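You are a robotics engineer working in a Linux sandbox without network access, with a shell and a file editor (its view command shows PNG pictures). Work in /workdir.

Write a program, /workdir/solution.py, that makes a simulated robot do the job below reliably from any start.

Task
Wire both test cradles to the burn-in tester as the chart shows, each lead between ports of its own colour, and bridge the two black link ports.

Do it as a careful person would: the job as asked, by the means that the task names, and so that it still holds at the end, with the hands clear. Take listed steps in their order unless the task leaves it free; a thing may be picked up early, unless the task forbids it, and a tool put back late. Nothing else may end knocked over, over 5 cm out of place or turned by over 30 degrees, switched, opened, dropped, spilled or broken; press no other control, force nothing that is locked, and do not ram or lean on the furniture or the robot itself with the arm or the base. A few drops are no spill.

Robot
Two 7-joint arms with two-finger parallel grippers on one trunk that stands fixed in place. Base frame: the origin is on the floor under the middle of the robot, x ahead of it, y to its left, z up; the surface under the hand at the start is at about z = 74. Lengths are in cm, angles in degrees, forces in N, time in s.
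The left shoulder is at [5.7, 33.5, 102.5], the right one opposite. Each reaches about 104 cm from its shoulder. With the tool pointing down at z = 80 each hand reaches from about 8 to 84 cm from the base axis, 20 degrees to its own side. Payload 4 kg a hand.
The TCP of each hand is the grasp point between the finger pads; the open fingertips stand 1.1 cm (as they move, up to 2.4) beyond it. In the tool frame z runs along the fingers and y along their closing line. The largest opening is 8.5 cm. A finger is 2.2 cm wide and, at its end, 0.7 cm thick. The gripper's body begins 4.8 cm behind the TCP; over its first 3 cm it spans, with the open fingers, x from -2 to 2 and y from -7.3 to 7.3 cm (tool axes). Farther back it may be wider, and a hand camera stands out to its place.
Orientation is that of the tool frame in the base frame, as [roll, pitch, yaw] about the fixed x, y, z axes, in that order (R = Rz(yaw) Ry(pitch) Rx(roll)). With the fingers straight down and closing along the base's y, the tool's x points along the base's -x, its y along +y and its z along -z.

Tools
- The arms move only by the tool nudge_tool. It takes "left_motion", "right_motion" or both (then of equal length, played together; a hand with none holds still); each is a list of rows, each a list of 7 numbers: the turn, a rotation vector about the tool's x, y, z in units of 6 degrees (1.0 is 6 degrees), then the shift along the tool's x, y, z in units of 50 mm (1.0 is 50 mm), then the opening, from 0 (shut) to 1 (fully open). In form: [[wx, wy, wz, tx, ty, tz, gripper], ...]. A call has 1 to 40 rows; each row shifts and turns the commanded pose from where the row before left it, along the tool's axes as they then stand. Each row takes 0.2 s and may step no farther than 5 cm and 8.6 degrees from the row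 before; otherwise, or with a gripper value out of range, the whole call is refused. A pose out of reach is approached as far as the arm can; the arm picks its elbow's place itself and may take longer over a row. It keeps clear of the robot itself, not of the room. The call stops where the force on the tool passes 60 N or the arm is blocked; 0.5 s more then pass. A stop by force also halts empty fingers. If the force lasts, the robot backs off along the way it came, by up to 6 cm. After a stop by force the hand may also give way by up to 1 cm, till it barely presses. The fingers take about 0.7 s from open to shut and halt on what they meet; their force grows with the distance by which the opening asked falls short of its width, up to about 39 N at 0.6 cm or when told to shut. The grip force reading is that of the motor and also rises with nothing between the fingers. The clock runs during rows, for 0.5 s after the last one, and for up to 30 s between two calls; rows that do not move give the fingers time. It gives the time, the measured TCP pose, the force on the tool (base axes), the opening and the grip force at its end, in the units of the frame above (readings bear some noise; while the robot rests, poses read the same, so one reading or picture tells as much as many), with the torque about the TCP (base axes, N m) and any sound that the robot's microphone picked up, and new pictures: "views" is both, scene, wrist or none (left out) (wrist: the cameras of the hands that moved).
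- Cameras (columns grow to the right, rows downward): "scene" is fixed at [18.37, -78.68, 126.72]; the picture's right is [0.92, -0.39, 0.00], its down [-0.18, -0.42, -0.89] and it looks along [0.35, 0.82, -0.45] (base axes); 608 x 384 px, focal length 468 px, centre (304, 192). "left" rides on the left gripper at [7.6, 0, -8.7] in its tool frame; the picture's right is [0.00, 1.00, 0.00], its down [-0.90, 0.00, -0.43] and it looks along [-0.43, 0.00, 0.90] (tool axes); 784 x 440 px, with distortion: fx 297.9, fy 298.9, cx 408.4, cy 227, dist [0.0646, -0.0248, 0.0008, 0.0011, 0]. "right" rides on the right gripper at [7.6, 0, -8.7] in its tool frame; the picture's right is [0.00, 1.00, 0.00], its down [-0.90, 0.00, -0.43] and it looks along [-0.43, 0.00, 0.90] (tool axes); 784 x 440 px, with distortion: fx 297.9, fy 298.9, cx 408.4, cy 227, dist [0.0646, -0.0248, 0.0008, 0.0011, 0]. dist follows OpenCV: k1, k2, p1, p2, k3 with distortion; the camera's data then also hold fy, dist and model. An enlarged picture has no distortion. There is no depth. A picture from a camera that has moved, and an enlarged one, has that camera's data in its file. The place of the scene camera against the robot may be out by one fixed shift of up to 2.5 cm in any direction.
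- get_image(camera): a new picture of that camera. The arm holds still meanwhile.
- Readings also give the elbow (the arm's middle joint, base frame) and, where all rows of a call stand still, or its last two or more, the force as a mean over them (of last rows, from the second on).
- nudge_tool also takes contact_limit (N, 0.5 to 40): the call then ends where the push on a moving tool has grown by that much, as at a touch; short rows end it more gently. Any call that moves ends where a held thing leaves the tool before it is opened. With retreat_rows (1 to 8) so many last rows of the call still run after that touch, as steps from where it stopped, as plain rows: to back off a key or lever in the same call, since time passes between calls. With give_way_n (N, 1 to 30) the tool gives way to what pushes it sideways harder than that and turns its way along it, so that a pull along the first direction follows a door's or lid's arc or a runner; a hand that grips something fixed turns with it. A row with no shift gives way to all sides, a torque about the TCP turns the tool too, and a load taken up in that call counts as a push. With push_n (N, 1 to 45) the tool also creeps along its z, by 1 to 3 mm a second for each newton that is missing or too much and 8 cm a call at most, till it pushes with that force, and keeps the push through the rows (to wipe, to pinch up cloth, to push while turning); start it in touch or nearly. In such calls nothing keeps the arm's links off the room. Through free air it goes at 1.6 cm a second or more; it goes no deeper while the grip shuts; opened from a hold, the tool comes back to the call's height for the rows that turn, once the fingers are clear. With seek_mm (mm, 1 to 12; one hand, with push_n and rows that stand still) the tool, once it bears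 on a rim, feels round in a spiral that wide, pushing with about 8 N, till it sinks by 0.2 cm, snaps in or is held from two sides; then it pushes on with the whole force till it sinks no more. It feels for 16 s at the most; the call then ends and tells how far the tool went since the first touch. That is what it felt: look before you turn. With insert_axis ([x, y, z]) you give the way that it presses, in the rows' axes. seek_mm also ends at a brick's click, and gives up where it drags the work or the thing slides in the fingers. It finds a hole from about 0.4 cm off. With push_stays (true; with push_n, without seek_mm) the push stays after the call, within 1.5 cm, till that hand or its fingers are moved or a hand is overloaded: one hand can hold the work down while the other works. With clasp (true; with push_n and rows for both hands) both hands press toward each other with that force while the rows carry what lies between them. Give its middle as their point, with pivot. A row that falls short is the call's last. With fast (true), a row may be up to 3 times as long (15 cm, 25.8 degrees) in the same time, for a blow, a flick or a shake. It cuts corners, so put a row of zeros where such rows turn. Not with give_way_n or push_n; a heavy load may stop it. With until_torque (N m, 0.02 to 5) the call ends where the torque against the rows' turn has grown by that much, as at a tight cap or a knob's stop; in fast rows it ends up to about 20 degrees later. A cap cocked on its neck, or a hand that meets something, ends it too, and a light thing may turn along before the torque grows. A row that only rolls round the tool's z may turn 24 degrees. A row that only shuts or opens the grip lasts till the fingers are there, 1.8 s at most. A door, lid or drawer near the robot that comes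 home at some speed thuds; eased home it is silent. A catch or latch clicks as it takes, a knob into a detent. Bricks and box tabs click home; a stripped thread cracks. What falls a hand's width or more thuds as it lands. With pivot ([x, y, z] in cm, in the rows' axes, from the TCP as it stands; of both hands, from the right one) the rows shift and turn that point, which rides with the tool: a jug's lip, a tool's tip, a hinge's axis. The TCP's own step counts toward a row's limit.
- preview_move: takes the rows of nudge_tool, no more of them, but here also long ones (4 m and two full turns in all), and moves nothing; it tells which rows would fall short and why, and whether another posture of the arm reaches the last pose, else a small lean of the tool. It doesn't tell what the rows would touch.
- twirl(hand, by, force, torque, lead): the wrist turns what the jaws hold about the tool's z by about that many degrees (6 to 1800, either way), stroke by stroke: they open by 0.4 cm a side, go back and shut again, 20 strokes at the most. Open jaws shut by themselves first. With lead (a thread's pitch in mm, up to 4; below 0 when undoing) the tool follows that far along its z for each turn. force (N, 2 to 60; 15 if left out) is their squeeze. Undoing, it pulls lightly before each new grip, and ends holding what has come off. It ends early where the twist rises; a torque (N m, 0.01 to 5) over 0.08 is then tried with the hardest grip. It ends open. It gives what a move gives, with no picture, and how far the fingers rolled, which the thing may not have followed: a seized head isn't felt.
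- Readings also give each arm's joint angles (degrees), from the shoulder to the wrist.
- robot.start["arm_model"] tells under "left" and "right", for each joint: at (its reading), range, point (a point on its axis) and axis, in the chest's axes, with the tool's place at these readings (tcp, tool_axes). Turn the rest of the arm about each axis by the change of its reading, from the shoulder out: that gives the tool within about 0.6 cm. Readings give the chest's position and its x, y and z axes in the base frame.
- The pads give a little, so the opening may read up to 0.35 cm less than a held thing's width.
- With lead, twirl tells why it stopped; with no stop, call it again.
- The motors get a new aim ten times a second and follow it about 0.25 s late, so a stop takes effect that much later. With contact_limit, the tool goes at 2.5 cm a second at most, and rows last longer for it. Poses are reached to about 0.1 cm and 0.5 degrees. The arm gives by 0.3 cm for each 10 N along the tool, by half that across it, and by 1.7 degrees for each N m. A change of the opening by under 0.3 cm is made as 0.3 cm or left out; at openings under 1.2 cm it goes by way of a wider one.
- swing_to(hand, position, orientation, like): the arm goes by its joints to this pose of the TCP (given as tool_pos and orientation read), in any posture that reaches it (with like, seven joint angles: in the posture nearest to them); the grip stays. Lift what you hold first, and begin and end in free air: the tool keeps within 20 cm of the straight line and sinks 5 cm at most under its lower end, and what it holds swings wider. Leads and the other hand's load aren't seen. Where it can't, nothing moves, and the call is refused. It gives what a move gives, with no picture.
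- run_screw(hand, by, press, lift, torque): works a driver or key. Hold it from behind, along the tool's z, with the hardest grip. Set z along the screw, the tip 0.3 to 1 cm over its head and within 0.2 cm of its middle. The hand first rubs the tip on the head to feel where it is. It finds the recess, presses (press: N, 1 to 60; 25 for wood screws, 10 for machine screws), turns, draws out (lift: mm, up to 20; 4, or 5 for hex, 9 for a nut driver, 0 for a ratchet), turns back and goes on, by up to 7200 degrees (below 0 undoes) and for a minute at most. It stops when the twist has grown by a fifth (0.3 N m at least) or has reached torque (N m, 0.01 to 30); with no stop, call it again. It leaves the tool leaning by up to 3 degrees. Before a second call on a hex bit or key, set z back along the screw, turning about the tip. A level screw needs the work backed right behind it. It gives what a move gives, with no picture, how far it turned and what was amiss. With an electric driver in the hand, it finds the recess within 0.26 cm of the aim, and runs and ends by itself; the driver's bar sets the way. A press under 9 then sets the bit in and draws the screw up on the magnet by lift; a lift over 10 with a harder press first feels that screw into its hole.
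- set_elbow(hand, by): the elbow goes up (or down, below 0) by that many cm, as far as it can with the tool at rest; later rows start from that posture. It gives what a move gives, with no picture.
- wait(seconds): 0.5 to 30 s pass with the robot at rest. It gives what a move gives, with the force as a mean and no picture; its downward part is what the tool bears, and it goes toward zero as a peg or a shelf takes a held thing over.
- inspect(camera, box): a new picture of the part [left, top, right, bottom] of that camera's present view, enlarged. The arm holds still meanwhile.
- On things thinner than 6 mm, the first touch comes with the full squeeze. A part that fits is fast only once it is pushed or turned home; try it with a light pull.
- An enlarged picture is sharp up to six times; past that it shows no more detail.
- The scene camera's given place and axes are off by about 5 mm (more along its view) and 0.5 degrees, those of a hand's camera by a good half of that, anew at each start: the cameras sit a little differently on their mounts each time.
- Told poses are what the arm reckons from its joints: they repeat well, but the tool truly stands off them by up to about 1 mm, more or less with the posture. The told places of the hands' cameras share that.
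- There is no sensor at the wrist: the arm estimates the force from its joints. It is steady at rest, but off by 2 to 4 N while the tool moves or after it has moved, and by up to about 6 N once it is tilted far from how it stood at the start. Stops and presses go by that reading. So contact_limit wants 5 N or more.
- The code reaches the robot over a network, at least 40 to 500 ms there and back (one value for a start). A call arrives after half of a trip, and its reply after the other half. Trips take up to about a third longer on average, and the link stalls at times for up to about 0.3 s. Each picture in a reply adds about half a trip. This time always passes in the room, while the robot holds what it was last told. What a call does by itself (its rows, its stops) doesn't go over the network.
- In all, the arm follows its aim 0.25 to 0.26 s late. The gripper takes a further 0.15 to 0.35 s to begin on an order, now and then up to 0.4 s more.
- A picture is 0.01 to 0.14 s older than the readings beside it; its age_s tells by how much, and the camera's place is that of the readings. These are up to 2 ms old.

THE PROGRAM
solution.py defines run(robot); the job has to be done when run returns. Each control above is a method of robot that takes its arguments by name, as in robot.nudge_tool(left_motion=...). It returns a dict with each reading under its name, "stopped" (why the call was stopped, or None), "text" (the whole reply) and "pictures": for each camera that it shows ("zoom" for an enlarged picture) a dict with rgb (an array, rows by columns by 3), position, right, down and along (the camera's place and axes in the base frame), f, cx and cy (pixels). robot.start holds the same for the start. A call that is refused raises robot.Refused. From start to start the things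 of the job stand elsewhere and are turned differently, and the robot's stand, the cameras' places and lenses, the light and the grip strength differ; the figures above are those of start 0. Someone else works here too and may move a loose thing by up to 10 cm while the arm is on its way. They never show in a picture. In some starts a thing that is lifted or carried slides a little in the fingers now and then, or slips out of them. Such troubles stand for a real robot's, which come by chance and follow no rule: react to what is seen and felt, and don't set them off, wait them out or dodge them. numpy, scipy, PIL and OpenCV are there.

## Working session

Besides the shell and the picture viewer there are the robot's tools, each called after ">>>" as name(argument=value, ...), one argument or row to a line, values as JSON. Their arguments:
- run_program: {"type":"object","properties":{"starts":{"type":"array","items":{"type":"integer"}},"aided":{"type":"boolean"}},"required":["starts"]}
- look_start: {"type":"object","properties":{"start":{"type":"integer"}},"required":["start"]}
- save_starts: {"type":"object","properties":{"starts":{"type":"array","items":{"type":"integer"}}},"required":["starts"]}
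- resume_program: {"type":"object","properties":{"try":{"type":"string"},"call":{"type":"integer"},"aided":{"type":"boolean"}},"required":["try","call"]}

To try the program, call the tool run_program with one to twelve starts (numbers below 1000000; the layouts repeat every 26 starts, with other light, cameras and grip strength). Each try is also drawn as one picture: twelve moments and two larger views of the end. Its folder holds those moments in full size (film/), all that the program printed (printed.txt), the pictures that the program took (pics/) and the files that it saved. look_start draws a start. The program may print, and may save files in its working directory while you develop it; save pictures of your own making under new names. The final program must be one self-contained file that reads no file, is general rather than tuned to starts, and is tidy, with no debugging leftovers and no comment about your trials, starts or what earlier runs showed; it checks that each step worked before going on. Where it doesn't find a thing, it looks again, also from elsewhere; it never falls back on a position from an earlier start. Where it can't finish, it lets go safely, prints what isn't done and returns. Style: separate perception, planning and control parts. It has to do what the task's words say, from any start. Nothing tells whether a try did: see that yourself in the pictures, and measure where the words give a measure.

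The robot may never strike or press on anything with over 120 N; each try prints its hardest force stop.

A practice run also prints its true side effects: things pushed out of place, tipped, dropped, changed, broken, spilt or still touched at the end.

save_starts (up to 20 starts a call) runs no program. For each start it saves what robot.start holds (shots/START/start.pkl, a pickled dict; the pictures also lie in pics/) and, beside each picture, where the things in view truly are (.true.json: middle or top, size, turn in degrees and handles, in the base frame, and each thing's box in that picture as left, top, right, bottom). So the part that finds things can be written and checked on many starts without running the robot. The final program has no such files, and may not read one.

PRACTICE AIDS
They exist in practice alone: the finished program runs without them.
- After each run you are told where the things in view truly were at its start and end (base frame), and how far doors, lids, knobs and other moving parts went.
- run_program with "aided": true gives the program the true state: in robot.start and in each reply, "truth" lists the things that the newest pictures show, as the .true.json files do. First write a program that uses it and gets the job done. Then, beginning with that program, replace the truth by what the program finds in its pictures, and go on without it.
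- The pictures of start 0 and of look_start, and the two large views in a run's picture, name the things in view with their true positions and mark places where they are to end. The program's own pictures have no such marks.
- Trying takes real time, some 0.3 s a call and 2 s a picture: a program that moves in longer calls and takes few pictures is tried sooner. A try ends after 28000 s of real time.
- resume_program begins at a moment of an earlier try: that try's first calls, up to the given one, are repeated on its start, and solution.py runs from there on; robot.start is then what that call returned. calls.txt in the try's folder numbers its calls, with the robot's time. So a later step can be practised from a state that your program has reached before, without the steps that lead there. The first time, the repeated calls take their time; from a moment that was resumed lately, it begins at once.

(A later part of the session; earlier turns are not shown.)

```bash
cd /workdir; cat src/d_plan.py
```

```text
# ======================================================================
# Planning
# ======================================================================

GRIP_TILT = 10.0
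GRIP_STATION = -0.5
SNUG_OPENING = 1.9
CARRY_HEIGHT = 7.0
# What is added to the cost of a step for its purpose: the lower, the sooner it comes.
MAKE_ROOM, FINISH_LEAD, RESEAT, TIDY, SLIDE = -15.0, -14.0, -6.0, -4.0, 2.0
# Nearer to the panels than this, a loose plug can get shut in under the seated ones.
SAFE_DEPTH = 8.5
# The shape of a cord that hangs between two ports: distance from the panel, and share of the way to the middle.
HANGING_CORD = np.array([(3, 0.0), (6, 0.03), (10, 0.17), (14, 0.45), (17, 0.77), (18.2, 1.0)])


@dataclass
class Grasp:
    """Where the fingers shut, and how they get there.

    Where cords hang over the plug, the shut fingers come down beside them, at
    the offset given as entry, and push them aside before they open. The plug
    is drawn back to that offset before it is lifted. Fingers that press on the
    plug's cord can only tow it, in about the direction given.
    """
    tool: Pose
    opening: float
    cost: float
    entry: np.ndarray = None
    tow: np.ndarray = None


@dataclass
class Step:
    """Take a plug to a port, or slide it to a place where it is easier to take.

    With a port, the place is where the plug is laid down if it will not go in.
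    """
    plug: Plug
    grasp: Grasp
    cost: float
    port: int
    place: Pose


@dataclass
class Opening:
    """A way to begin a lead: the plug, its port and its own cost.

    Harm is what it costs each other lead that is still loose, hindrance what
    each other lead costs it by being wired already.
    """
    plug: Plug
    port: int
    cost: float
    harm: dict
    hindrance: dict


def calibration_poses(rig, hand):
    """Tool poses that show the hand's ports from many sides."""
    s = SIDE[hand]
    stances = [(-10, 0, 14, 0, 35, 0), (-9, -9, 13, 35, 25, 0), (-9, 4, 13, -20, 25, 0), (-7, 0, 14, 0, 20, 20),
               (-7, 0, 14, 0, 20, -20), (-5, 6, 9, 0, 8, 0), (-5, -6, 9, 0, 8, 0), (-8, -16, 11, 0, 20, 0)]
    return [rig.frame @ Pose([x, s * (18 + y), z], fingers_down(s * yaw, tilt, s * roll))
            for x, y, z, yaw, tilt, roll in stances]


def survey_poses(rig, hand, shift=(0, 0)):
    """Tool poses whose pictures together cover the leads on the hand's side."""
    s = SIDE[hand]
    stances = [(-21, -6), (-6, 2), (-7, 19), (-5, 36), (-21, 28), (-23, 11)]
    if hand == "right":
        stances = [(x, 1.15 * y) for x, y in stances]
    return [rig.frame @ Pose([x + shift[0], s * y + shift[1], 20], fingers_down(0, -5)) for x, y in stances]


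def survey_bounds(rig, hand):
    """Two corners of the space in which the hand looks for leads."""
    near, far = (-16, 44) if hand == "left" else (-54, 14)
    return rig.frame.p + [-40, near, 0.1], rig.frame.p + [8, far, 8.0]


def own_ports(hand):
    """The pairs of ports that the hand can reach."""
    return CHART[:4] + CHART[8:] if hand == "left" else CHART[4:]


def laid_flat(pose, table):
    """A plug's pose without its roll, and set down on the table if it is nearly there."""
    heading = np.degrees(np.arctan2(pose.R[1, 0], pose.R[0, 0]))
    pitch = -np.degrees(np.arcsin(pose.R[2, 0]))
    if abs(pitch) < 4 and pose.p[2] < table + BODY_HALF_WIDTH + 0.3:
        return Pose([*pose.p[:2], table + BODY_HALF_WIDTH], turn("z", heading))
    return Pose(pose.p, turn("z", heading) @ turn("y", pitch))


def lowest_tip(tool, opening):
    """The height of the fingertips' lowest corner."""
    return tool.to_world([0, 0, fingertip_reach(opening)])[2] - PAD_HALF_LENGTH * abs(tool.R[2, 0])


def tool_through(point, axes, lowest, opening):
    """The tool pose with these axes whose z runs through the point and whose fingertips end at this height."""
    tool = Pose(point, axes)
    return tool.shifted(axes[:, 2] * (lowest - lowest_tip(tool, opening)) / axes[2, 2])


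def plain_grip(pose, opening):
    """The tool pose in which the fingers hold a plug best."""
    return tool_through(pose.to_world([GRIP_STATION, 0, 0]), pose.R @ fingers_down(0, GRIP_TILT),
                        pose.p[2] - BODY_HALF_WIDTH + 0.2, opening)


def raised(tool, lowest):
    """The tool drawn back along its z until the fingertips are at this height."""
    return tool_through(tool.p, tool.R, lowest, 2 * BODY_HALF_WIDTH)


class Surroundings:
    """What lies near one plug: hard things, to be missed, and cords, which give way."""

    SHAPE = np.vstack([grid_points([-1.3, -0.55, 0.1], [1.31, 0.56, 0.11], 0.2),
                       grid_points([-2.4, 0, 0], [2.9, 0.1, 0.1], 0.2)])

    def __init__(self, scene, rig, clutter, plug):
        def near(parts, radius):
            points = np.vstack(parts + [np.zeros((0, 3))])
            return points[np.linalg.norm(points[:, :2] - plug.pose.p[:2], axis=1) < radius]

        boxes = rig.frame.to_world(np.vstack([grid_points(low, high + 0.01, (high - low)[2] / 12)
                                              for low, high in rig.boxes()]))
        seated = [other.pose.to_world(np.vstack([self.SHAPE, PLUG_BODY])) for other in scene.seated.values()]
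        self.rig, self.table = rig, rig.table
        self.fixed = near([boxes[~rig.in_boxes(boxes, -0.3)], clutter] + seated, 18)
        self.plugs = near([other.pose.to_world(self.SHAPE) for other in scene.loose if other is not plug], 18)
        self.cords = near([scene.cords], 20)
        self.sprung = near([other.pose.p for other in scene.loose if other is not plug and other.anchor is not None], 18)

    def blocked(self, tool, opening):
        return in_gripper(self.plugs, tool, opening, 0.15).any() or in_gripper(self.fixed, tool, opening, 0.25).any()

    def cramped(self, tool, opening):
        return in_gripper(self.plugs, tool, opening, 0.35).any() or in_gripper(self.fixed, tool, opening, 0.6).any()

    def bumps(self, pose):
        """Whether a plug in this pose would run into another one or into something fixed."""
        for points, margin in ((self.plugs, -0.15), (self.fixed, 0.3)):
            x, y, z = pose.to_local(points).T
            if ((abs(x - 0.2) < 2.7) & (abs(y) < np.where(abs(x) < 1.5, 0.65, 0.3) + margin) & (z < 1.5)).any():
                return True
        return False

    def cord_length(self, tool, ahead, half_width, heights):
        """How much cord lies in a rectangle round the tool's z, between two heights over the table."""
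        x, y, _ = tool.to_local(self.cords).T
        z = self.cords[:, 2] - self.table
        inside = (-x > ahead[0]) & (-x < ahead[1]) & (abs(y) < half_width) & (z > heights[0]) & (z <= heights[1])
        return max(0.0, inside.sum() / 15 - 0.15)

    def lifting_cost(self, tool, top):
        """How likely a plug that is lifted here takes a cord along."""
        top -= self.table
        return (3.0 * min(self.cord_length(tool, (0.0, 3.9), 0.8, (top - 0.45, 99)), 2)
                + 0.8 * min(self.cord_length(tool, (-2.4, 0.0), 0.7, (top - 0.2, 99)), 2))

    def overhang(self, tool, half_width, top):
        """The cost of the cords that hang where the fingers stand; near their ports they give way least."""
        stiffness = 1 + np.clip((SAFE_DEPTH + 1 - self.rig.depth(tool.p)) / 3, 0, 2)
        return stiffness * self.cord_length(tool, (-1.3, 1.3), half_width, (top - self.table - 0.3, 99))

    def ways_in(self, tool, pose, opening, lifts):
        """A few different offsets by which the fingers come and go (None: straight down and up), with their costs."""
        top = pose.p[2] + BODY_HALF_WIDTH
        in_the_way = self.overhang(tool, opening / 2 + 0.7, top)
        straight = 2.0 * in_the_way + lifts * self.lifting_cost(tool, top)
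        level, options = sweeping_pose(tool, top), []
        for radius, angle in itertools.product((1.2, 2.0, 3.0, 4.2, 5.5) if straight > 0.8 else (2.0,), range(0, 360, 30)):
            offset = turn("z", tool.yaw + angle) @ [radius, 0, 0]
            if any(self.blocked(level.shifted(k * offset), 0.0) for k in (1.0, 0.5, 0.0)):
                continue
            cost = 0.6 + 0.2 * radius + 0.12 * in_the_way + 2.0 * self.overhang(level.shifted(offset), 1.2, top)
            cost += 0.15 * max(radius - 1.2, 0) * self.overhang(level.shifted(offset / 2), 0.8, top)
            if lifts:
                cost += self.lifting_cost(tool.shifted(offset), top) + 0.3 * max(np.cos(np.radians(angle)), 0)
                cost += 1.0 * (self.bumps(pose.shifted(offset)) or self.blocked(tool.shifted(offset), 1.3))
                cost += 9.0 * in_gripper(self.fixed, tool.shifted(offset), 1.3, 0.2).any()
            options.append((cost, offset))
        return [(straight, None)] + cheapest_apart(options, lambda offset: offset)


def crowds(other, pose):
    """Whether a plug in the other pose leaves no room for the fingers round one in this pose."""
    return in_gripper(other.to_world(Surroundings.SHAPE), plain_grip(pose, 2.1), 2.1, 0.15).any()


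def cheapest_apart(options, position, allowed=lambda thing: True):
    """The three cheapest of some (cost, thing) options whose positions lie well apart."""
    chosen = []
    for cost, thing in sorted(options, key=lambda option: option[0]):
        if all(np.linalg.norm(position(thing) - position(other)) > 1.9 for _, other in chosen) and allowed(thing):
            chosen.append((cost, thing))
            if len(chosen) == 3:
                break
    return chosen


def sweeping_pose(tool, top):
    """The upright tool just over a plug whose top is at this height."""
    return tool_through(raised(tool, top).to_world([0, 0, fingertip_reach(0.0)]), fingers_down(tool.yaw), top + 0.15, 0.0)


def grips(pose, around):
    """The ways in which the fingers fit round a plug's body, best first."""
    underside = max(pose.p[2] - BODY_HALF_WIDTH, around.table)
    found = []
    for (opening, side, skew, penalty), station in itertools.product(
            [(2.6, 0, 0, 0), (2.1, 0, 0, 0.2), (2.1, 0.2, 0, 0.4), (2.1, -0.2, 0, 0.4), (1.8, 0.05, 0, 0.7),
             (1.8, -0.05, 0, 0.7), (3.0, 0, 14, 1.2), (3.0, 0, -14, 1.2), (3.6, 0, 28, 1.8), (3.6, 0, -28, 1.8)],
            (GRIP_STATION, GRIP_STATION - 0.4)):
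        point, axes = pose.to_world([station, side, 0]), pose.R @ fingers_down(skew, GRIP_TILT)
        tool = tool_through(point, axes, underside + 0.2, opening)
        if around.blocked(tool, opening):
            continue
        cost = penalty + 0.6 * (station != GRIP_STATION) + 0.8 * around.cramped(tool, opening)
        if underside < around.table + 0.25 and around.cord_length(tool, (-1.2, 1.2), opening / 2 + 0.7, (0, 0.65)) > 0:
            tool, cost = tool_through(point, axes, around.table + 0.4, opening), cost + 0.5
        cost += 1.0 * around.cord_length(tool, (-1.2, 1.2), opening / 2 + 0.5, (underside - around.table + 0.65, 1.1))
        found.append(Grasp(tool, opening, cost))
    return sorted(found, key=lambda grasp: grasp.cost)


def body_grasps(pose, around):
    """Ways to take a plug so that it can be plugged in."""
    found = grips(pose, around)
    ways = around.ways_in(found[0].tool, pose, found[0].opening, lifts=True) if found else []
    return [Grasp(grasp.tool, grasp.opening, grasp.cost + extra, entry) for grasp in found for extra, entry in ways]


def presses(plug, pose, around):
    """Ways to set the shut fingers on top of a plug or of its cord, in order to slide it."""
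    top = pose.p[2] + BODY_HALF_WIDTH
    spots = [(pose.to_world([station, side, BODY_HALF_WIDTH]), None, -0.4 * station + 0.2 * (side != 0))
             for station in (0, -0.9, -1.6) for side in (0, 0.35, -0.35)]
    for k in (3, 6, 10, 14, 18) if plug.cord is not None else ():
        way = np.append(unit(plug.cord[k + 1] - plug.cord[k - 1]), 0)
        spots.append((np.append(plug.cord[k], around.table + 2 * CORD_RADIUS), way, 1.0 + 0.03 * k))
    found = {}
    for (spot, tow, penalty), skew in itertools.product(spots, (0, 45, -45, 90, -90, 135, -135, 180)):
        tool = tool_through(spot, fingers_down(pose.yaw + skew), spot[2], 0.0)
        if abs(tool.yaw) < 130 and not around.blocked(tool, 0.0):
            cost = penalty + abs(tool.yaw) / 200 + min(0.2 * in_gripper(around.plugs, tool.shifted(-0.8 * UP), 0.0, 0.1).sum(), 3)
            if tow is not None:
                cost += max(around.cord_length(tool, (-1.2, 1.2), 0.9, (0, 1.0)) - 2.8, 0)
            found.setdefault(None if tow is None else tuple(spot), []).append(Grasp(tool, 0.0, cost, tow=tow))
    result = []
    for group in found.values():
        group = sorted(group, key=lambda grasp: grasp.cost)[:6]
        for extra, entry in around.ways_in(group[0].tool, pose, 0.6, lifts=False):
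            result += [Grasp(grasp.tool, 0.0, grasp.cost + extra, entry, grasp.tow) for grasp in group]
    return result


def slid_tool(grasp, pose, place):
    """Where the tool ends when it slides a plug from one pose to another."""
    spin = turn("z", place.yaw - pose.yaw) if grasp.tow is None else np.eye(3)
    return Pose(grasp.tool.p + (place.p - pose.p) * [1, 1, 0], spin @ grasp.tool.R)


def can_slide(grasp, pose, place, around):
    """Whether the fingers would get the plug to this place without running into anything."""
    offset = (place.p - pose.p) * [1, 1, 0]
    if grasp.tow is not None and (np.linalg.norm(offset) < 3 or unit(offset) @ grasp.tow < 0.75):
        return False
    tools = (grasp.tool.shifted(0.3 * offset), grasp.tool.shifted(0.6 * offset), slid_tool(grasp, pose, place))
    return not any(around.blocked(tool, 0.0) for tool in tools)


def swing(point, port, rig):
    """The heading to which its cord turns a plug at this point once the lead's other plug is in the port."""
    x, y, _ = rig.port_pose(port).to_local(point)
    return np.degrees(np.arctan2(0.8 * y + 4 * np.tanh(y), 22 + x))


def awkwardness(heading, hand):
    """The cost of a plug's heading; the wrist turns far outward but only a little way inward."""
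    outward = SIDE[hand] * wrap(heading)
    return np.clip((-outward - 45) / 10, 0, 3) + np.clip((outward - 110) / 10, 0, 3)


def better_places(plug, pose, around, rig, hand):
    """Poses to which a plug could be slid so that it is easier to take, with their costs."""
    top = around.table + 2 * BODY_HALF_WIDTH
    anchor, heading = plug.anchor, wrap(pose.yaw - rig.yaw)
    options = []
    for radius, angle in itertools.product((1.5, 2.5, 4.0, 6.0, 8.5), range(0, 360, 30)):
        offset = turn("z", pose.yaw + angle) @ [radius, 0, 0]
        if anchor is not None:
            turn_by = swing(pose.p + offset, anchor, rig) - swing(pose.p, anchor, rig)
        else:
            turn_by = -np.clip(heading, -60, 60) * (awkwardness(heading, hand) > 0)
        place = Pose([*(pose.p + offset)[:2], around.table + BODY_HALF_WIDTH], turn("z", pose.yaw + turn_by))
        x, y, _ = rig.frame.to_local(place.p)
        if not -27 < x < -4.5 or y > max(34, rig.frame.to_local(pose.p)[1]):
            continue
        found = grips(place, around)
        tool = found[0].tool if found else plain_grip(place, 2.1)
        cost = (found[0].cost if found else 4.0) + 0.2 * radius + awkwardness(heading + turn_by, hand)
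        cost += min(2.0 * around.overhang(tool, 2.0, top) + around.lifting_cost(tool, top), 1.0 + 0.3 * around.overhang(tool, 2.0, top))
        cost += (0.7 if anchor is None else 0.25) * max(SAFE_DEPTH + 2.5 + x, 0)
        cost += 0.6 * np.maximum(5 - np.linalg.norm(around.sprung - place.p, axis=1), 0).sum()
        cost += 2.0 * any(around.bumps(pose.shifted(k * offset)) for k in (0.35, 0.7, 1.0))
        cost += 0.15 * abs(offset @ rig.leftward) * around.overhang(tool.shifted(-offset / 2), 0.8, top)
        options.append((cost, place))
    return options


def covering(pair, pose, rig):
    """How much the cord between a pair of ports would hang over a loose plug in this pose."""
    depth = np.linspace(HANGING_CORD[0, 0], HANGING_CORD[-1, 0], 30)
    share = np.interp(depth, *HANGING_CORD.T)[:, None] / 2
    cord = np.vstack([rig.ports[a] + share * (rig.ports[b] - rig.ports[a]) - depth[:, None] * rig.inward
                      for a, b in (pair, pair[::-1])])
    x, y, _ = laid_flat(pose, rig.table).to_local(cord).T
    gap = np.hypot(np.maximum(abs(x - 0.7) - 2.2, 0), y).min()
    return (1.5 + np.clip((SAFE_DEPTH + 2 - rig.depth(pose.p)) / 2, 0, 2)) * np.exp(-(gap / 1.8) ** 2)


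def free_leads(scene, rig, hand):
    """For each empty pair of ports that the hand serves, the two plugs of the loose lead that belongs there."""
    def offset(plug):
        return SIDE[hand] * rig.frame.to_local((plug.pose.p + plug.partner.pose.p) / 2)[1]

    leads = {}
    for pair in own_ports(hand):
        colour = PORT_COLOUR[pair[0]]
        plugs = [plug for plug in scene.loose if plug.colour == colour and plug.partner and plug.anchor is None]
        contested = colour != BLACK and not any(plug.colour == colour for plug in scene.seated.values())
        if plugs and not set(pair) & set(scene.seated):
            plug = max(plugs, key=offset)
            if offset(plug) > -3 or len(plugs) > 2 or not contested:
                leads[pair] = (plug, plug.partner)
    return leads


def shutting_in(ports, pose, rig):
    """How much plugs seated in these ports would keep the hand from a loose plug in this pose."""
    aside = abs((rig.ports[list(ports)] - pose.p) @ rig.leftward)
    return np.clip((SAFE_DEPTH - rig.depth(pose.p)) / 3, 0, 1) * np.clip((6 - aside) / 3, 0, 1).sum()


def carried_along(first, second, port, rig):
    """Where the cord's spring leaves the second plug of a lead once the first has gone to this port."""
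    _, apart, _ = (second.p - first.p) @ rig.frame.R
    travel = abs((rig.ports[port] - first.p) @ rig.leftward)
    advance = 3.3 + 0.2 * rig.depth(second.p) - 0.18 * travel - 0.34 * abs(apart)
    point = second.p + min(advance, rig.depth(second.p) - PIN_TIP) * rig.inward + 2.0 * np.sign(apart) * rig.leftward
    return Pose(point, turn("z", rig.yaw + swing(second.p, port, rig)))


def openings(pair, leads, wired, rig, hand):
    """The ways to begin one of the free leads, given the pairs of ports that are wired already.

    If its left plug goes to the left port, the cord hangs without a loop.
    """
    for (first, second), port in itertools.product((leads[pair], leads[pair][::-1]), pair):
        side = np.sign((second.pose.p - first.pose.p) @ rig.leftward)
        looped = (side > 0) != (port == pair[1])
        swung = carried_along(first.pose, second.pose, port, rig)
        cost = 2.0 * looped + 0.4 * (side != SIDE[hand]) + 0.7 * awkwardness(swung.yaw - rig.yaw, hand)
        cost += np.clip(1.5 - side * (second.pose.p - rig.ports[port]) @ rig.leftward / 1.5, 0, 3.5)
        trouble = 1 + 0.3 * cost
        hindrance = {other: trouble * (covering(other, swung, rig) + 2.0 * shutting_in(other, swung, rig))
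                     for other in [*leads, *wired] if other != pair}
        cost += sum(hindrance[other] for other in wired)
        harm = {other: 1.5 * looped for other in leads if other != pair}
        for other in harm:
            for plug in leads[other]:
                x, y, _ = (plug.pose.p - second.pose.p) @ rig.frame.R
                harm[other] += (-5 < x < 8 and side * y > 0) * np.clip((7 - side * y) / 2, 0, 1.5)
            hindrance[other] += covering(other, first.pose, rig) + 0.5 * covering(other, second.pose, rig)
        yield Opening(first, port, cost, harm, hindrance)


def regrets(ways, effort):
    """For each opening, how much dearer the best order that starts with it is than the best of all."""
    def cost(way, lead, order):
        k = order.index(lead)
        return way.cost + sum(way.hindrance[other] for other in order[:k]) + sum(way.harm[other] for other in order[k + 1:])

    def cheapest(lead, order):
        return min(cost(way, lead, order) + effort[way.plug] for way in ways[lead])

    totals = {order: sum(cheapest(lead, order) for lead in order) for order in itertools.permutations(ways)}
    for lead in ways:
        order = min((order for order in totals if order[0] == lead), key=totals.get)
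        regret = totals[order] - min(totals.values()) - cheapest(lead, order)
        least = min(effort[way.plug] for way in ways[lead])
        yield from ((way, cost(way, lead, order) + regret + 0.3 * least) for way in ways[lead])


class Planner:
    """Lists what one hand could do next in a scene, and remembers what it has tried."""

    def __init__(self, rig, clutter, hand):
        self.rig, self.clutter, self.hand = rig, clutter, hand
        self.tried = []

    def steps(self, scene, home):
        """The possible steps, best first; home are the ports whose plugs are known to be home."""
        rig, own = self.rig, np.ravel(own_ports(self.hand))
        leads = free_leads(scene, rig, self.hand)
        free = [plug for lead in leads.values() for plug in lead]
        begun = [plug for plug in scene.loose if plug.anchor in own and MATE[plug.anchor] not in scene.seated]
        poses = {plug: laid_flat(plug.pose, rig.table) for plug in scene.loose}
        around = {plug: Surroundings(scene, rig, self.clutter, plug) for plug in scene.loose}
        grasps = {plug: body_grasps(poses[plug], around[plug]) for plug in free + begun}
        effort = {plug: min([grasp.cost for grasp in grasps[plug]] + [4.0]) for plug in free}
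        wired = [pair for pair in CHART if set(pair) <= set(scene.seated)]
        ways = {pair: list(openings(pair, leads, wired, rig, self.hand)) for pair in leads}
        goals = [(plug, MATE[plug.anchor], FINISH_LEAD) for plug in begun]
        goals += [(way.plug, way.port, cost) for way, cost in regrets(ways, effort)]

        steps = [self._reseating(plug) for port, plug in scene.seated.items() if port in own and port not in home]
        for plug, port, cost in goals:
            for grasp in grasps[plug]:
                aside = -2.0 * poses[plug].R[:, 0] * [1, 1, 0] if grasp.entry is None else grasp.entry
                steps.append(Step(plug, grasp, cost + grasp.cost, port, poses[plug].shifted(aside)))

        to_slide = {plug: cost + SLIDE for plug, _, cost in sorted(goals, key=lambda goal: goal[2])[1::-1]}
        to_slide.update({plug: TIDY for plug in free if rig.depth(plug.pose.p) < SAFE_DEPTH
                         or around[plug].blocked(plain_grip(poses[plug], 2.1), 2.1)})
        to_slide.update({other: MAKE_ROOM for plug in begun if not grasps[plug] for other in scene.loose
                         if other is not plug and crowds(other.pose, poses[plug])})
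        for plug, cost in to_slide.items():
            steps += self._slides(plug, poses[plug], around[plug], cost)
        return sorted(steps, key=lambda step: step.cost + self._penalty(step))

    def _slides(self, plug, pose, around, cost):
        places, chosen = better_places(plug, pose, around, self.rig, self.hand), {}
        for grasp in presses(plug, pose, around):
            if grasp.tool not in chosen:
                chosen[grasp.tool] = cheapest_apart(places, lambda place: place.p,
                                                    lambda place: can_slide(grasp, pose, place, around))
            yield from (Step(plug, grasp, cost + extra + grasp.cost, None, place) for extra, place in chosen[grasp.tool])

    def _reseating(self, plug):
        place = plug.pose.shifted(-SAFE_DEPTH * self.rig.inward - (PORT_HEIGHT - BODY_HALF_WIDTH) * UP)
        return Step(plug, Grasp(plain_grip(plug.pose, SNUG_OPENING), SNUG_OPENING, 0.0), RESEAT, plug.port, place)

    def _penalty(self, step):
        """Steps that resemble earlier ones with the same plug, which cannot have worked, count for less."""
        def way(one):
            entry = np.zeros(3) if one.grasp.entry is None else one.grasp.entry
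            return np.concatenate([entry + one.grasp.tool.p - one.plug.pose.p, one.place.p * (one.port is None)])

        penalty = 0.0
        for old in self.tried:
            moved = np.linalg.norm(old.plug.pose.p - step.plug.pose.p)
            if old.plug.colour == step.plug.colour and (old.port is None) == (step.port is None):
                alike = moved < 1.2 and np.linalg.norm(way(old) - way(step)) < 1.5
                penalty += 2.0 * alike + 1.0 * (moved < 1.2) + 0.6 * (moved < 3 or moved < 7 and step.port is None)
        return penalty
```

```bash
cd /workdir; cat src/e_arm.py src/f_job.py
```

```text
# ======================================================================
# Control: one arm
# ======================================================================

MAX_ROWS = 40
ZOOM_BOX = [318, 225, 498, 395]


class Arm:
    """Moves one hand through poses given in the base frame, and takes its pictures."""

    def __init__(self, robot, hand):
        self.robot, self.hand = robot, hand
        self.camera = Camera()
        self.opening = FULL_OPENING
        self.snaps = 0
        self._note(robot.start)

    def _note(self, reply):
        self.reply = reply
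        self.pose = Pose(reply[f"{self.hand}_tool_pos"],
                         Rotation.from_euler("xyz", reply[f"{self.hand}_orientation"], degrees=True).as_matrix())
        self.width = reply[f"{self.hand}_gripper_width"]
        self.force = np.array(reply[f"{self.hand}_ft_force"])
        self.snaps += any(line.startswith("heard") and "snap" in line for line in reply["text"].splitlines())

    def _rows(self, poses, step, degrees=8.0):
        """Rows that lead in straight lines from the tool's pose through the given ones."""
        rows, at = [], self.pose
        for goal in poses:
            spin = Rotation.from_matrix(at.R.T @ goal.R).as_rotvec(degrees=True)
            count = int(np.ceil(max(np.linalg.norm(goal.p - at.p) / step, np.linalg.norm(spin) / degrees, 0.1)))
            for k in range(count):
                axes = at.R @ Rotation.from_rotvec(spin * k / count, degrees=True).as_matrix()
                rows.append([*(spin / count / 6), *((goal.p - at.p) @ axes / count / 5)])
            at = goal
        return rows

    def _motion(self, rows):
        return {f"{self.hand}_motion": [[*map(float, row), self.opening / FULL_OPENING] for row in rows]}

    def _play(self, rows, **options):
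        for first in range(0, len(rows), MAX_ROWS):
            try:
                reply = self.robot.nudge_tool(**self._motion(rows[first:first + MAX_ROWS]), views="none", **options)
            except self.robot.Refused:
                return False
            self._note(reply)
            if reply["stopped"]:
                return False
        return True

    def move(self, *poses, step=4.0, opening=None, **options):
        """Go through the poses; False if the arm was stopped on the way."""
        if opening is not None:
            self.opening = opening
        return self._play(self._rows(poses, step), **options)

    def hold(self, rows=2, opening=None, **options):
        """Stand still, while the fingers move or the tool presses."""
        if opening is not None:
            self.opening = opening
        return self._play([[0.0] * 6] * rows, **options)

    def reaches(self, *poses):
        try:
            return "fall short" not in self.robot.preview_move(**self._motion(self._rows(poses, 15.0, 30.0)))["text"]
        except self.robot.Refused:
            return False

    def view(self, box=None):
        """A new picture of the hand's camera, or of a part of it enlarged."""
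        if box is None:
            picture = self.robot.get_image(camera=self.hand)["pictures"][self.hand]
        else:
            picture = self.robot.inspect(camera=self.hand, box=box)["pictures"]["zoom"]
        return View(picture, self.camera, self.pose, max(self.width, 0.0))

    def view_from(self, pose, opening=FULL_OPENING):
        self.move(pose, pose, opening=opening)
        return self.view()


# ======================================================================
# Control: handling plugs
# ======================================================================

TOUCH = 9.0
TRAVEL_HEIGHT = 11.0
PUSH_STIFFNESS = 20.0
HOME_GAP = BODY_HALF_LENGTH - PIN_TIP


class Failed(Exception):
    """A step did not work."""


class Handler:
    """Carries out single steps with one arm, checking each part of them."""

    def __init__(self, arm, rig):
        self.arm, self.rig = arm, rig
        self.held = None

    def can_do(self, step):
        tool, pose = step.grasp.tool, laid_flat(step.plug.pose, self.rig.table)
        if step.port is None:
            goal = slid_tool(step.grasp, pose, step.place)
        else:
            goal = self.rig.seat(step.port).shifted(self.rig.inward) @ pose.inverse() @ tool
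        return self.arm.reaches(raised(tool, self.rig.table + TRAVEL_HEIGHT), tool, goal)

    def carry_out(self, step):
        """Do a step and leave the hand empty and clear; raises Failed if the step did not work."""
        try:
            if step.port is None:
                self.slide(step)
            else:
                self.plug_in(step)
        finally:
            self.withdraw()

    def withdraw(self):
        """Let go and rise clear; if a cord has caught on the fingers, go down again and slacken it."""
        arm, rig = self.arm, self.rig
        if self.held is not None:
            arm.hold(opening=min(max(arm.width, 1.0) + 0.6, FULL_OPENING))
            self.held = None
        low, height = arm.pose, rig.table + TRAVEL_HEIGHT + 3
        room = np.clip(rig.depth(low.p) - SAFE_DEPTH, 0, 6)
        for ahead, limit in ((None, TOUCH), (room / 2, TOUCH), (room, TOUCH), (-2, TOUCH), (room / 2, 2 * TOUCH)):
            if ahead is not None:
                LOG('NOTE snag', ahead)
                arm.move(low, low.shifted(ahead * rig.inward), step=0.5, contact_limit=limit)
            arm.move(raised(arm.pose, height), step=1.0, contact_limit=limit)
            if lowest_tip(arm.pose, arm.width) > height - 1:
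                return

    def approach(self, plug, grasp):
        """Bring the fingers just over a plug, pushing aside the cords that hang there."""
        arm, table = self.arm, self.rig.table
        top = laid_flat(plug.pose, table).p[2] + BODY_HALF_WIDTH
        ready = raised(grasp.tool, top + 0.25)
        if grasp.entry is None:
            path, opening = [ready], grasp.opening
        else:
            level = sweeping_pose(grasp.tool, top)
            path, opening = [level.shifted(grasp.entry), level, ready], 0.0
        arm.move(raised(path[0], table + TRAVEL_HEIGHT), opening=opening)
        arm.move(*path, step=1.0, contact_limit=TOUCH)
        if np.linalg.norm(arm.pose.p - ready.p) > 0.7:
            raise Failed("something is in the way of the fingers")

    def slide(self, step):
        """Press the fingertips on a plug or on its cord and slide it to a better place."""
        arm, tool = self.arm, step.grasp.tool
        self.approach(step.plug, step.grasp)
        arm.move(tool.shifted(0.2 * UP), tool, step=0.5, contact_limit=TOUCH)
        start, goal = arm.pose, slid_tool(step.grasp, laid_flat(step.plug.pose, self.rig.table), step.place)
        free = arm.move(*[start] * 6, Pose([*goal.p[:2], start.p[2]], goal.R), step=0.4, push_n=8, contact_limit=15)
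        arm.move(arm.pose.shifted(UP), step=0.5)
        if not free or np.linalg.norm(arm.force[:2]) > 6:
            LOG('NOTE taut', free, np.linalg.norm(arm.pose.p - start.p), arm.force)
            arm.move(arm.pose.shifted((start.p - arm.pose.p) * [0.4, 0.4, 0]), step=0.5, contact_limit=TOUCH)

    def take(self, plug, grasp):
        """Look at a plug once more from just over it, and shut the fingers on its body."""
        arm, pose, tool = self.arm, laid_flat(plug.pose, self.rig.table), grasp.tool
        self.approach(plug, grasp)
        arm.hold(opening=grasp.opening)
        if plug.port is None:
            seen, quality = fit_plug([arm.view()], plug.colour, pose, READY_SPREAD)
            LOG('  ready', _n[0] - 1, 'q', quality, pose.to_local(seen.p), seen.yaw - pose.yaw)
            if quality < 0.4:
                raise Failed("the plug is not where it was")
            seen = laid_flat(seen, self.rig.table)
            pose, tool = seen, seen @ pose.inverse() @ tool
        arm.move(raised(tool, pose.p[2] + BODY_HALF_WIDTH + 0.2), tool, step=0.5, contact_limit=TOUCH)
        if np.linalg.norm(arm.pose.p - tool.p) > 0.3:
            raise Failed("the fingers came down on something")
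        self.grip(pose)

    def grip(self, pose):
        """Shut the fingers on the plug that stands between them, and note its pose in the tool's frame."""
        self.arm.hold(opening=0.0)
        held = self.arm.pose.inverse() @ pose
        self.held = Pose(held.p * [1, 0, 1], turn("y", np.degrees(np.arctan2(-held.R[2, 0], held.R[0, 0]))))
        if not 1.1 < self.arm.width < 1.45:
            raise Failed("the fingers did not shut on the plug alone")

    def plug_in(self, step):
        """Take a plug and push it home in its port; if it will not go in, lay it down again."""
        colour, hole = step.plug.colour, self.rig.ports[step.port]
        self.take(step.plug, step.grasp)
        try:
            if step.plug.port is None:
                self.lift(colour, step.grasp.entry)
                self.carry(hole)
            elif self.push_home(step.port, self.arm.snaps, regripped=True):
                return
            for _ in range(3):
                self.back_out(hole)
                snaps = self.arm.snaps
                if self.enter(colour, hole) and self.push_home(step.port, snaps):
                    return
            raise Failed("the plug did not go home")
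        except Failed:
            self.lay_down(step.place)
            raise

    def travel(self, *poses):
        """Move with a plug in the hand."""
        if not self.arm.move(*poses, step=1.0, contact_limit=TOUCH + 3):
            raise Failed("the plug was held back on the way")
        if self.arm.width < 0.9:
            raise Failed("the plug slipped out")

    def look_at_plug(self, colour):
        """Take a close view of the hand and find how the plug sits between the fingers."""
        view = self.arm.view(ZOOM_BOX)
        seen, quality = fit_held_plug(view, colour, self.held)
        LOG('  sight', view.index, 'q', quality, (self.held.inverse() @ seen).p, Rotation.from_matrix(self.held.R.T @ seen.R).as_rotvec(degrees=True))
        if quality > 0.4:
            self.held = seen
        tilt = np.degrees(np.arcsin(self.held.R[2, 0]))
        if quality < 0.3 or abs(tilt - GRIP_TILT) > 20:
            raise Failed("the plug has turned in the fingers")
        return view

    def lift(self, colour, aside):
        """Raise the plug; if a cord comes up with it, go down again and draw the plug out backward."""
        low = self.arm.pose.shifted(0.2 * UP)
        path = [low] if aside is None else [low, low.shifted(aside)]
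        for _ in range(3):
            self.travel(*path, raised(path[-1], self.rig.table + CARRY_HEIGHT))
            if not cord_on_pin(self.look_at_plug(colour), colour, self.held):
                return
            LOG('NOTE cord on pin', _n[0] - 1)
            low = path[-1].shifted(max(0.0, self.rig.table + BODY_HALF_WIDTH + 0.2 - (path[-1] @ self.held).p[2]) * UP)
            path = [low, low.shifted(-3.0 * (low @ self.held).R[:, 0] * [1, 1, 0])]
        raise Failed("a cord hangs over the plug")

    def tool_for(self, hole, gap):
        """The tool pose that puts the pin's tip so far before the hole."""
        return Pose(hole - (PIN_TIP + gap) * self.rig.inward, self.rig.frame.R) @ self.held.inverse()

    def gap(self, hole):
        return (hole - (self.arm.pose @ self.held).to_world([PIN_TIP, 0, 0])) @ self.rig.inward

    def off_the_panels(self):
        """The tool's pose, drawn back if need be until the plug is well clear of the panels."""
        pose = self.arm.pose
        return pose.shifted(-max(0, PIN_TIP + 1.5 - self.rig.depth((pose @ self.held).p)) * self.rig.inward)

    def overhead(self, tool):
        return tool.shifted((self.rig.table + CARRY_HEIGHT - lowest_tip(tool, self.arm.width)) * UP)

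    def carry(self, hole):
        """Take the plug over the others and bring it down in front of the hole."""
        goal = self.tool_for(hole, 1.2)
        self.travel(self.off_the_panels(), self.overhead(goal), goal)

    def back_out(self, hole):
        """Draw the pin out of the hole, if it is at all near it."""
        for _ in range(3):
            if self.gap(hole) < 0.8:
                self.arm.move(self.arm.pose.shifted((self.gap(hole) - 1.4) * self.rig.inward), step=0.4)
        if self.gap(hole) < 0.8 or self.arm.width < 0.9:
            raise Failed("the plug would not come out again")

    def enter(self, colour, hole):
        """Aim the pin at the hole, both seen in one picture; True if it has gone in a little way."""
        arm, rig = self.arm, self.rig
        view = self.look_at_plug(colour)
        if cord_on_pin(view, colour, self.held):
            raise Failed("a cord hangs over the plug")
        pixel = locate_port(view, Pose(hole, rig.frame.R), 0.5, 0.45)
        LOG('  hole', None if pixel is None else pixel)
        if pixel is not None:
            ray = view.rays(pixel)
            hole = view.pose.p + ray * ((hole - view.pose.p) @ rig.inward) / (ray @ rig.inward)
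        arm.move(self.tool_for(hole, 0.5), step=0.5, contact_limit=TOUCH)
        arm.move(self.tool_for(hole, -0.6), step=0.25, contact_limit=TOUCH)
        LOG('  gap', self.gap(hole), arm.force)
        if self.gap(hole) > -0.3:
            arm.hold(rows=4, push_n=12, seek_mm=4, insert_axis=(rig.inward @ arm.pose.R).tolist())
            LOG('  seek gap', self.gap(hole))
        return self.gap(hole) < -0.3 and arm.width > 0.9

    def push_home(self, port, snaps, regripped=False):
        """Push until the plug lies against the panel and has snapped in; True if so.

        A plug that jams or stays silent is gripped anew where it sticks. After
        that it may also prove to be home by withstanding a pull.
        """
        arm, inward, hole = self.arm, self.rig.inward, self.rig.ports[port]
        fast = False
        for overshoot, limit in ((1.2, 34), (1.8, 40), (2.0, 40), (2.0, 40)):
            arm.move(arm.pose.shifted((self.gap(hole) - HOME_GAP + overshoot) * inward), step=0.3, contact_limit=limit)
            LOG('  HOME', port, self.gap(hole) - HOME_GAP, arm.snaps > snaps, arm.force)
            arm.move(arm.pose.shifted(-max(-arm.force @ inward - 3, 0) / PUSH_STIFFNESS * inward), step=0.5)
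            plug = fit_seated_plug([arm.view(ZOOM_BOX)], self.rig, port)
            felt, seen = self.gap(hole) - HOME_GAP, self.rig.shortfall(port, plug.pose)
            LOG('  relaxed', _n[0] - 1, felt, seen, arm.force)
            flush = max(felt, 0) + seen < 0.45
            if flush and (fast or arm.snaps > snaps):
                return True
            if max(felt, seen) > 1.0:
                break
            if flush and regripped:
                fast = self.withstands_pull()
            else:
                self.regrip(plug.pose)
                regripped = True
        return False

    def withstands_pull(self):
        start = self.arm.pose
        self.arm.move(start.shifted(-0.9 * self.rig.inward), step=0.2)
        LOG('NOTE pull', (start.p - self.arm.pose.p) @ self.rig.inward, self.arm.force @ self.rig.inward)
        return (start.p - self.arm.pose.p) @ self.rig.inward < 0.4

    def regrip(self, pose):
        LOG('NOTE regrip')
        self.arm.hold(opening=SNUG_OPENING)
        self.arm.move(plain_grip(pose, SNUG_OPENING), step=0.4, contact_limit=TOUCH)
        self.grip(pose)

    def lay_down(self, place):
        """Draw the plug out of any port and set it down on the table."""
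        arm = self.arm
        if arm.width < 0.9:
            return
        for _ in range(2):
            arm.move(self.off_the_panels(), step=0.4)
        goal = Pose(plain_grip(place, arm.width).p + 0.3 * UP, fingers_down(place.yaw, GRIP_TILT))
        if np.linalg.norm((arm.pose.p - goal.p)[:2]) > 4:
            arm.move(self.overhead(arm.pose), self.overhead(goal), step=1.0, contact_limit=2 * TOUCH)
        arm.move(arm.pose.shifted(min(goal.p[2] - arm.pose.p[2], 0) * UP), step=0.8, contact_limit=TOUCH)


# ======================================================================
# Control: the job
# ======================================================================

SURVEY_SHIFTS = ((0, 0), (-3, 4), (2, -4), (-6, 0))
STEPS_PER_TURN = 30
TURNS = 3
COME_OUT = 0.3


class Worker:
    """One arm with its own map of the ports, which wires the leads on its side."""

    def __init__(self, robot, hand):
        self.arm, self.hand = Arm(robot, hand), hand
        self.ports = set(np.ravel(own_ports(hand)).tolist())
        self.rig = self.planner = None
        self.allowance = {}

    def park(self):
        self.arm.move(Pose([45, 40 * SIDE[self.hand], NOMINAL_TABLE + 28], fingers_down(0, 10)), opening=FULL_OPENING)

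    def look_for_rig(self):
        """A rough port map, or None."""
        for x, y, z in ((46, 6, 24), (44, 0, 28), (44, 14, 28), (38, 6, 30), (52, 6, 28)):
            rig = find_rig(self.arm.view_from(Pose([x, y * SIDE[self.hand], NOMINAL_TABLE + z], fingers_down(0, 30))))
            if rig is not None:
                return rig
        self.park()
        return None

    def map_ports(self, rough):
        """Calibrate the camera on the ports; True if the ports on this side were seen well."""
        views = []
        for shift in (0, 2):
            views += [self.arm.view_from(pose.shifted(shift * UP)) for pose in calibration_poses(rough, self.hand)]
            error, rig, support = calibrate(views, rough)
            LOG('CAL', error, rig.frame.p, support)
            if sum(support[port] >= 2 for port in self.ports) >= 8:
                self.arm.camera.mount_error, self.rig = error, rig
                return True
        return False

    def survey(self, doubt):
        poses = survey_poses(self.rig, self.hand, SURVEY_SHIFTS[doubt])
        first = np.argmin([np.linalg.norm(pose.p - self.arm.pose.p) for pose in poses])
        views = [self.arm.view_from(pose) for pose in poses[first:] + poses[:first]]
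        low, high = survey_bounds(self.rig, self.hand)
        if self.planner is None:
            self.planner = Planner(self.rig, find_clutter(views, self.rig, low, high), self.hand)
        return read_scene(views, self.rig, low, high, doubt)

    def check(self, scene, home):
        """Strike from home the ports on this side whose plugs are missing or stand out."""
        LOG('OUT', *[(port, port in scene.seated and round(self.rig.shortfall(port, scene.seated[port].pose), 2)) for port in self.ports & home if port not in scene.seated or self.rig.shortfall(port, scene.seated[port].pose) > 0.26])
        home -= {port for port in self.ports if port not in scene.seated
                 or self.rig.shortfall(port, scene.seated[port].pose) > self.allowance.get(port, COME_OUT)}

    def work(self, home):
        """Plug in leads until this side is done or nothing more can be done; True if anything was touched."""
        handler, doubt, touched = Handler(self.arm, self.rig), 0, False
        for _ in range(STEPS_PER_TURN):
            scene = self.survey(doubt)
            self.check(scene, home)
            if self.ports <= home:
                break
            steps = self.planner.steps(scene, home)
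            step = first_possible(steps, handler.can_do)
            if step is None:
                LOG('NOSTEP', len(steps))
                doubt += 1
                if doubt == len(SURVEY_SHIFTS):
                    break
                continue
            doubt, touched = 0, True
            LOG('STEP', COLOUR_NAME[step.plug.colour], step.plug.pose.p, round(step.plug.pose.yaw), 'port', step.port, 'cost', step.cost, step.grasp.cost, 'open', step.grasp.opening, 'tip', lowest_tip(step.grasp.tool, 1.3) - self.rig.table, 'entry', step.grasp.entry, 'place', step.place.p, 'tow', step.grasp.tow is not None, 'rank', [s is step for s in steps].index(True))
            self.planner.tried.append(step)
            try:
                handler.carry_out(step)
            except Failed as reason:
                LOG('FAILED', reason)
                continue
            if step.port is not None:
                home.add(step.port)
                self.allowance[step.port] = COME_OUT + 0.1 * (step.plug.port is not None)
        return touched


def first_possible(steps, can_do):
    """The first step that the arm can reach; steps that differ little from one out of reach are passed over."""
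    refused = set()
    for step in steps:
        key = (step.plug, step.port, round(step.grasp.tool.yaw / 5), step.port is None and round(step.place.yaw))
        if key not in refused and len(refused) < 60:
            if can_do(step):
                return step
            refused.add(key)
    return None


def wire_all(workers, home):
    """Let the hands take turns until all ports are wired and a last look has found nothing amiss."""
    rig = workers[0].look_for_rig() or workers[1].look_for_rig()
    if rig is None:
        return
    for worker in workers * TURNS:
        touched = False
        if worker.rig is not None or worker.map_ports(rig):
            rig = worker.rig
            touched = worker.work(home)
        worker.park()
        if home == set(MATE) and not touched:
            return


def run(robot):
    workers, home = [Worker(robot, hand) for hand in SIDE], set()
    for worker in workers:
        worker.park()
    wire_all(workers, home)
    missing = [f"{COLOUR_NAME[PORT_COLOUR[a]]} from {PORT_PANEL[a]} to {PORT_PANEL[b]}"
               for a, b in CHART if not {a, b} <= home]
    print("Not wired: " + "; ".join(missing) if missing else "All nine leads are plugged in.")
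```

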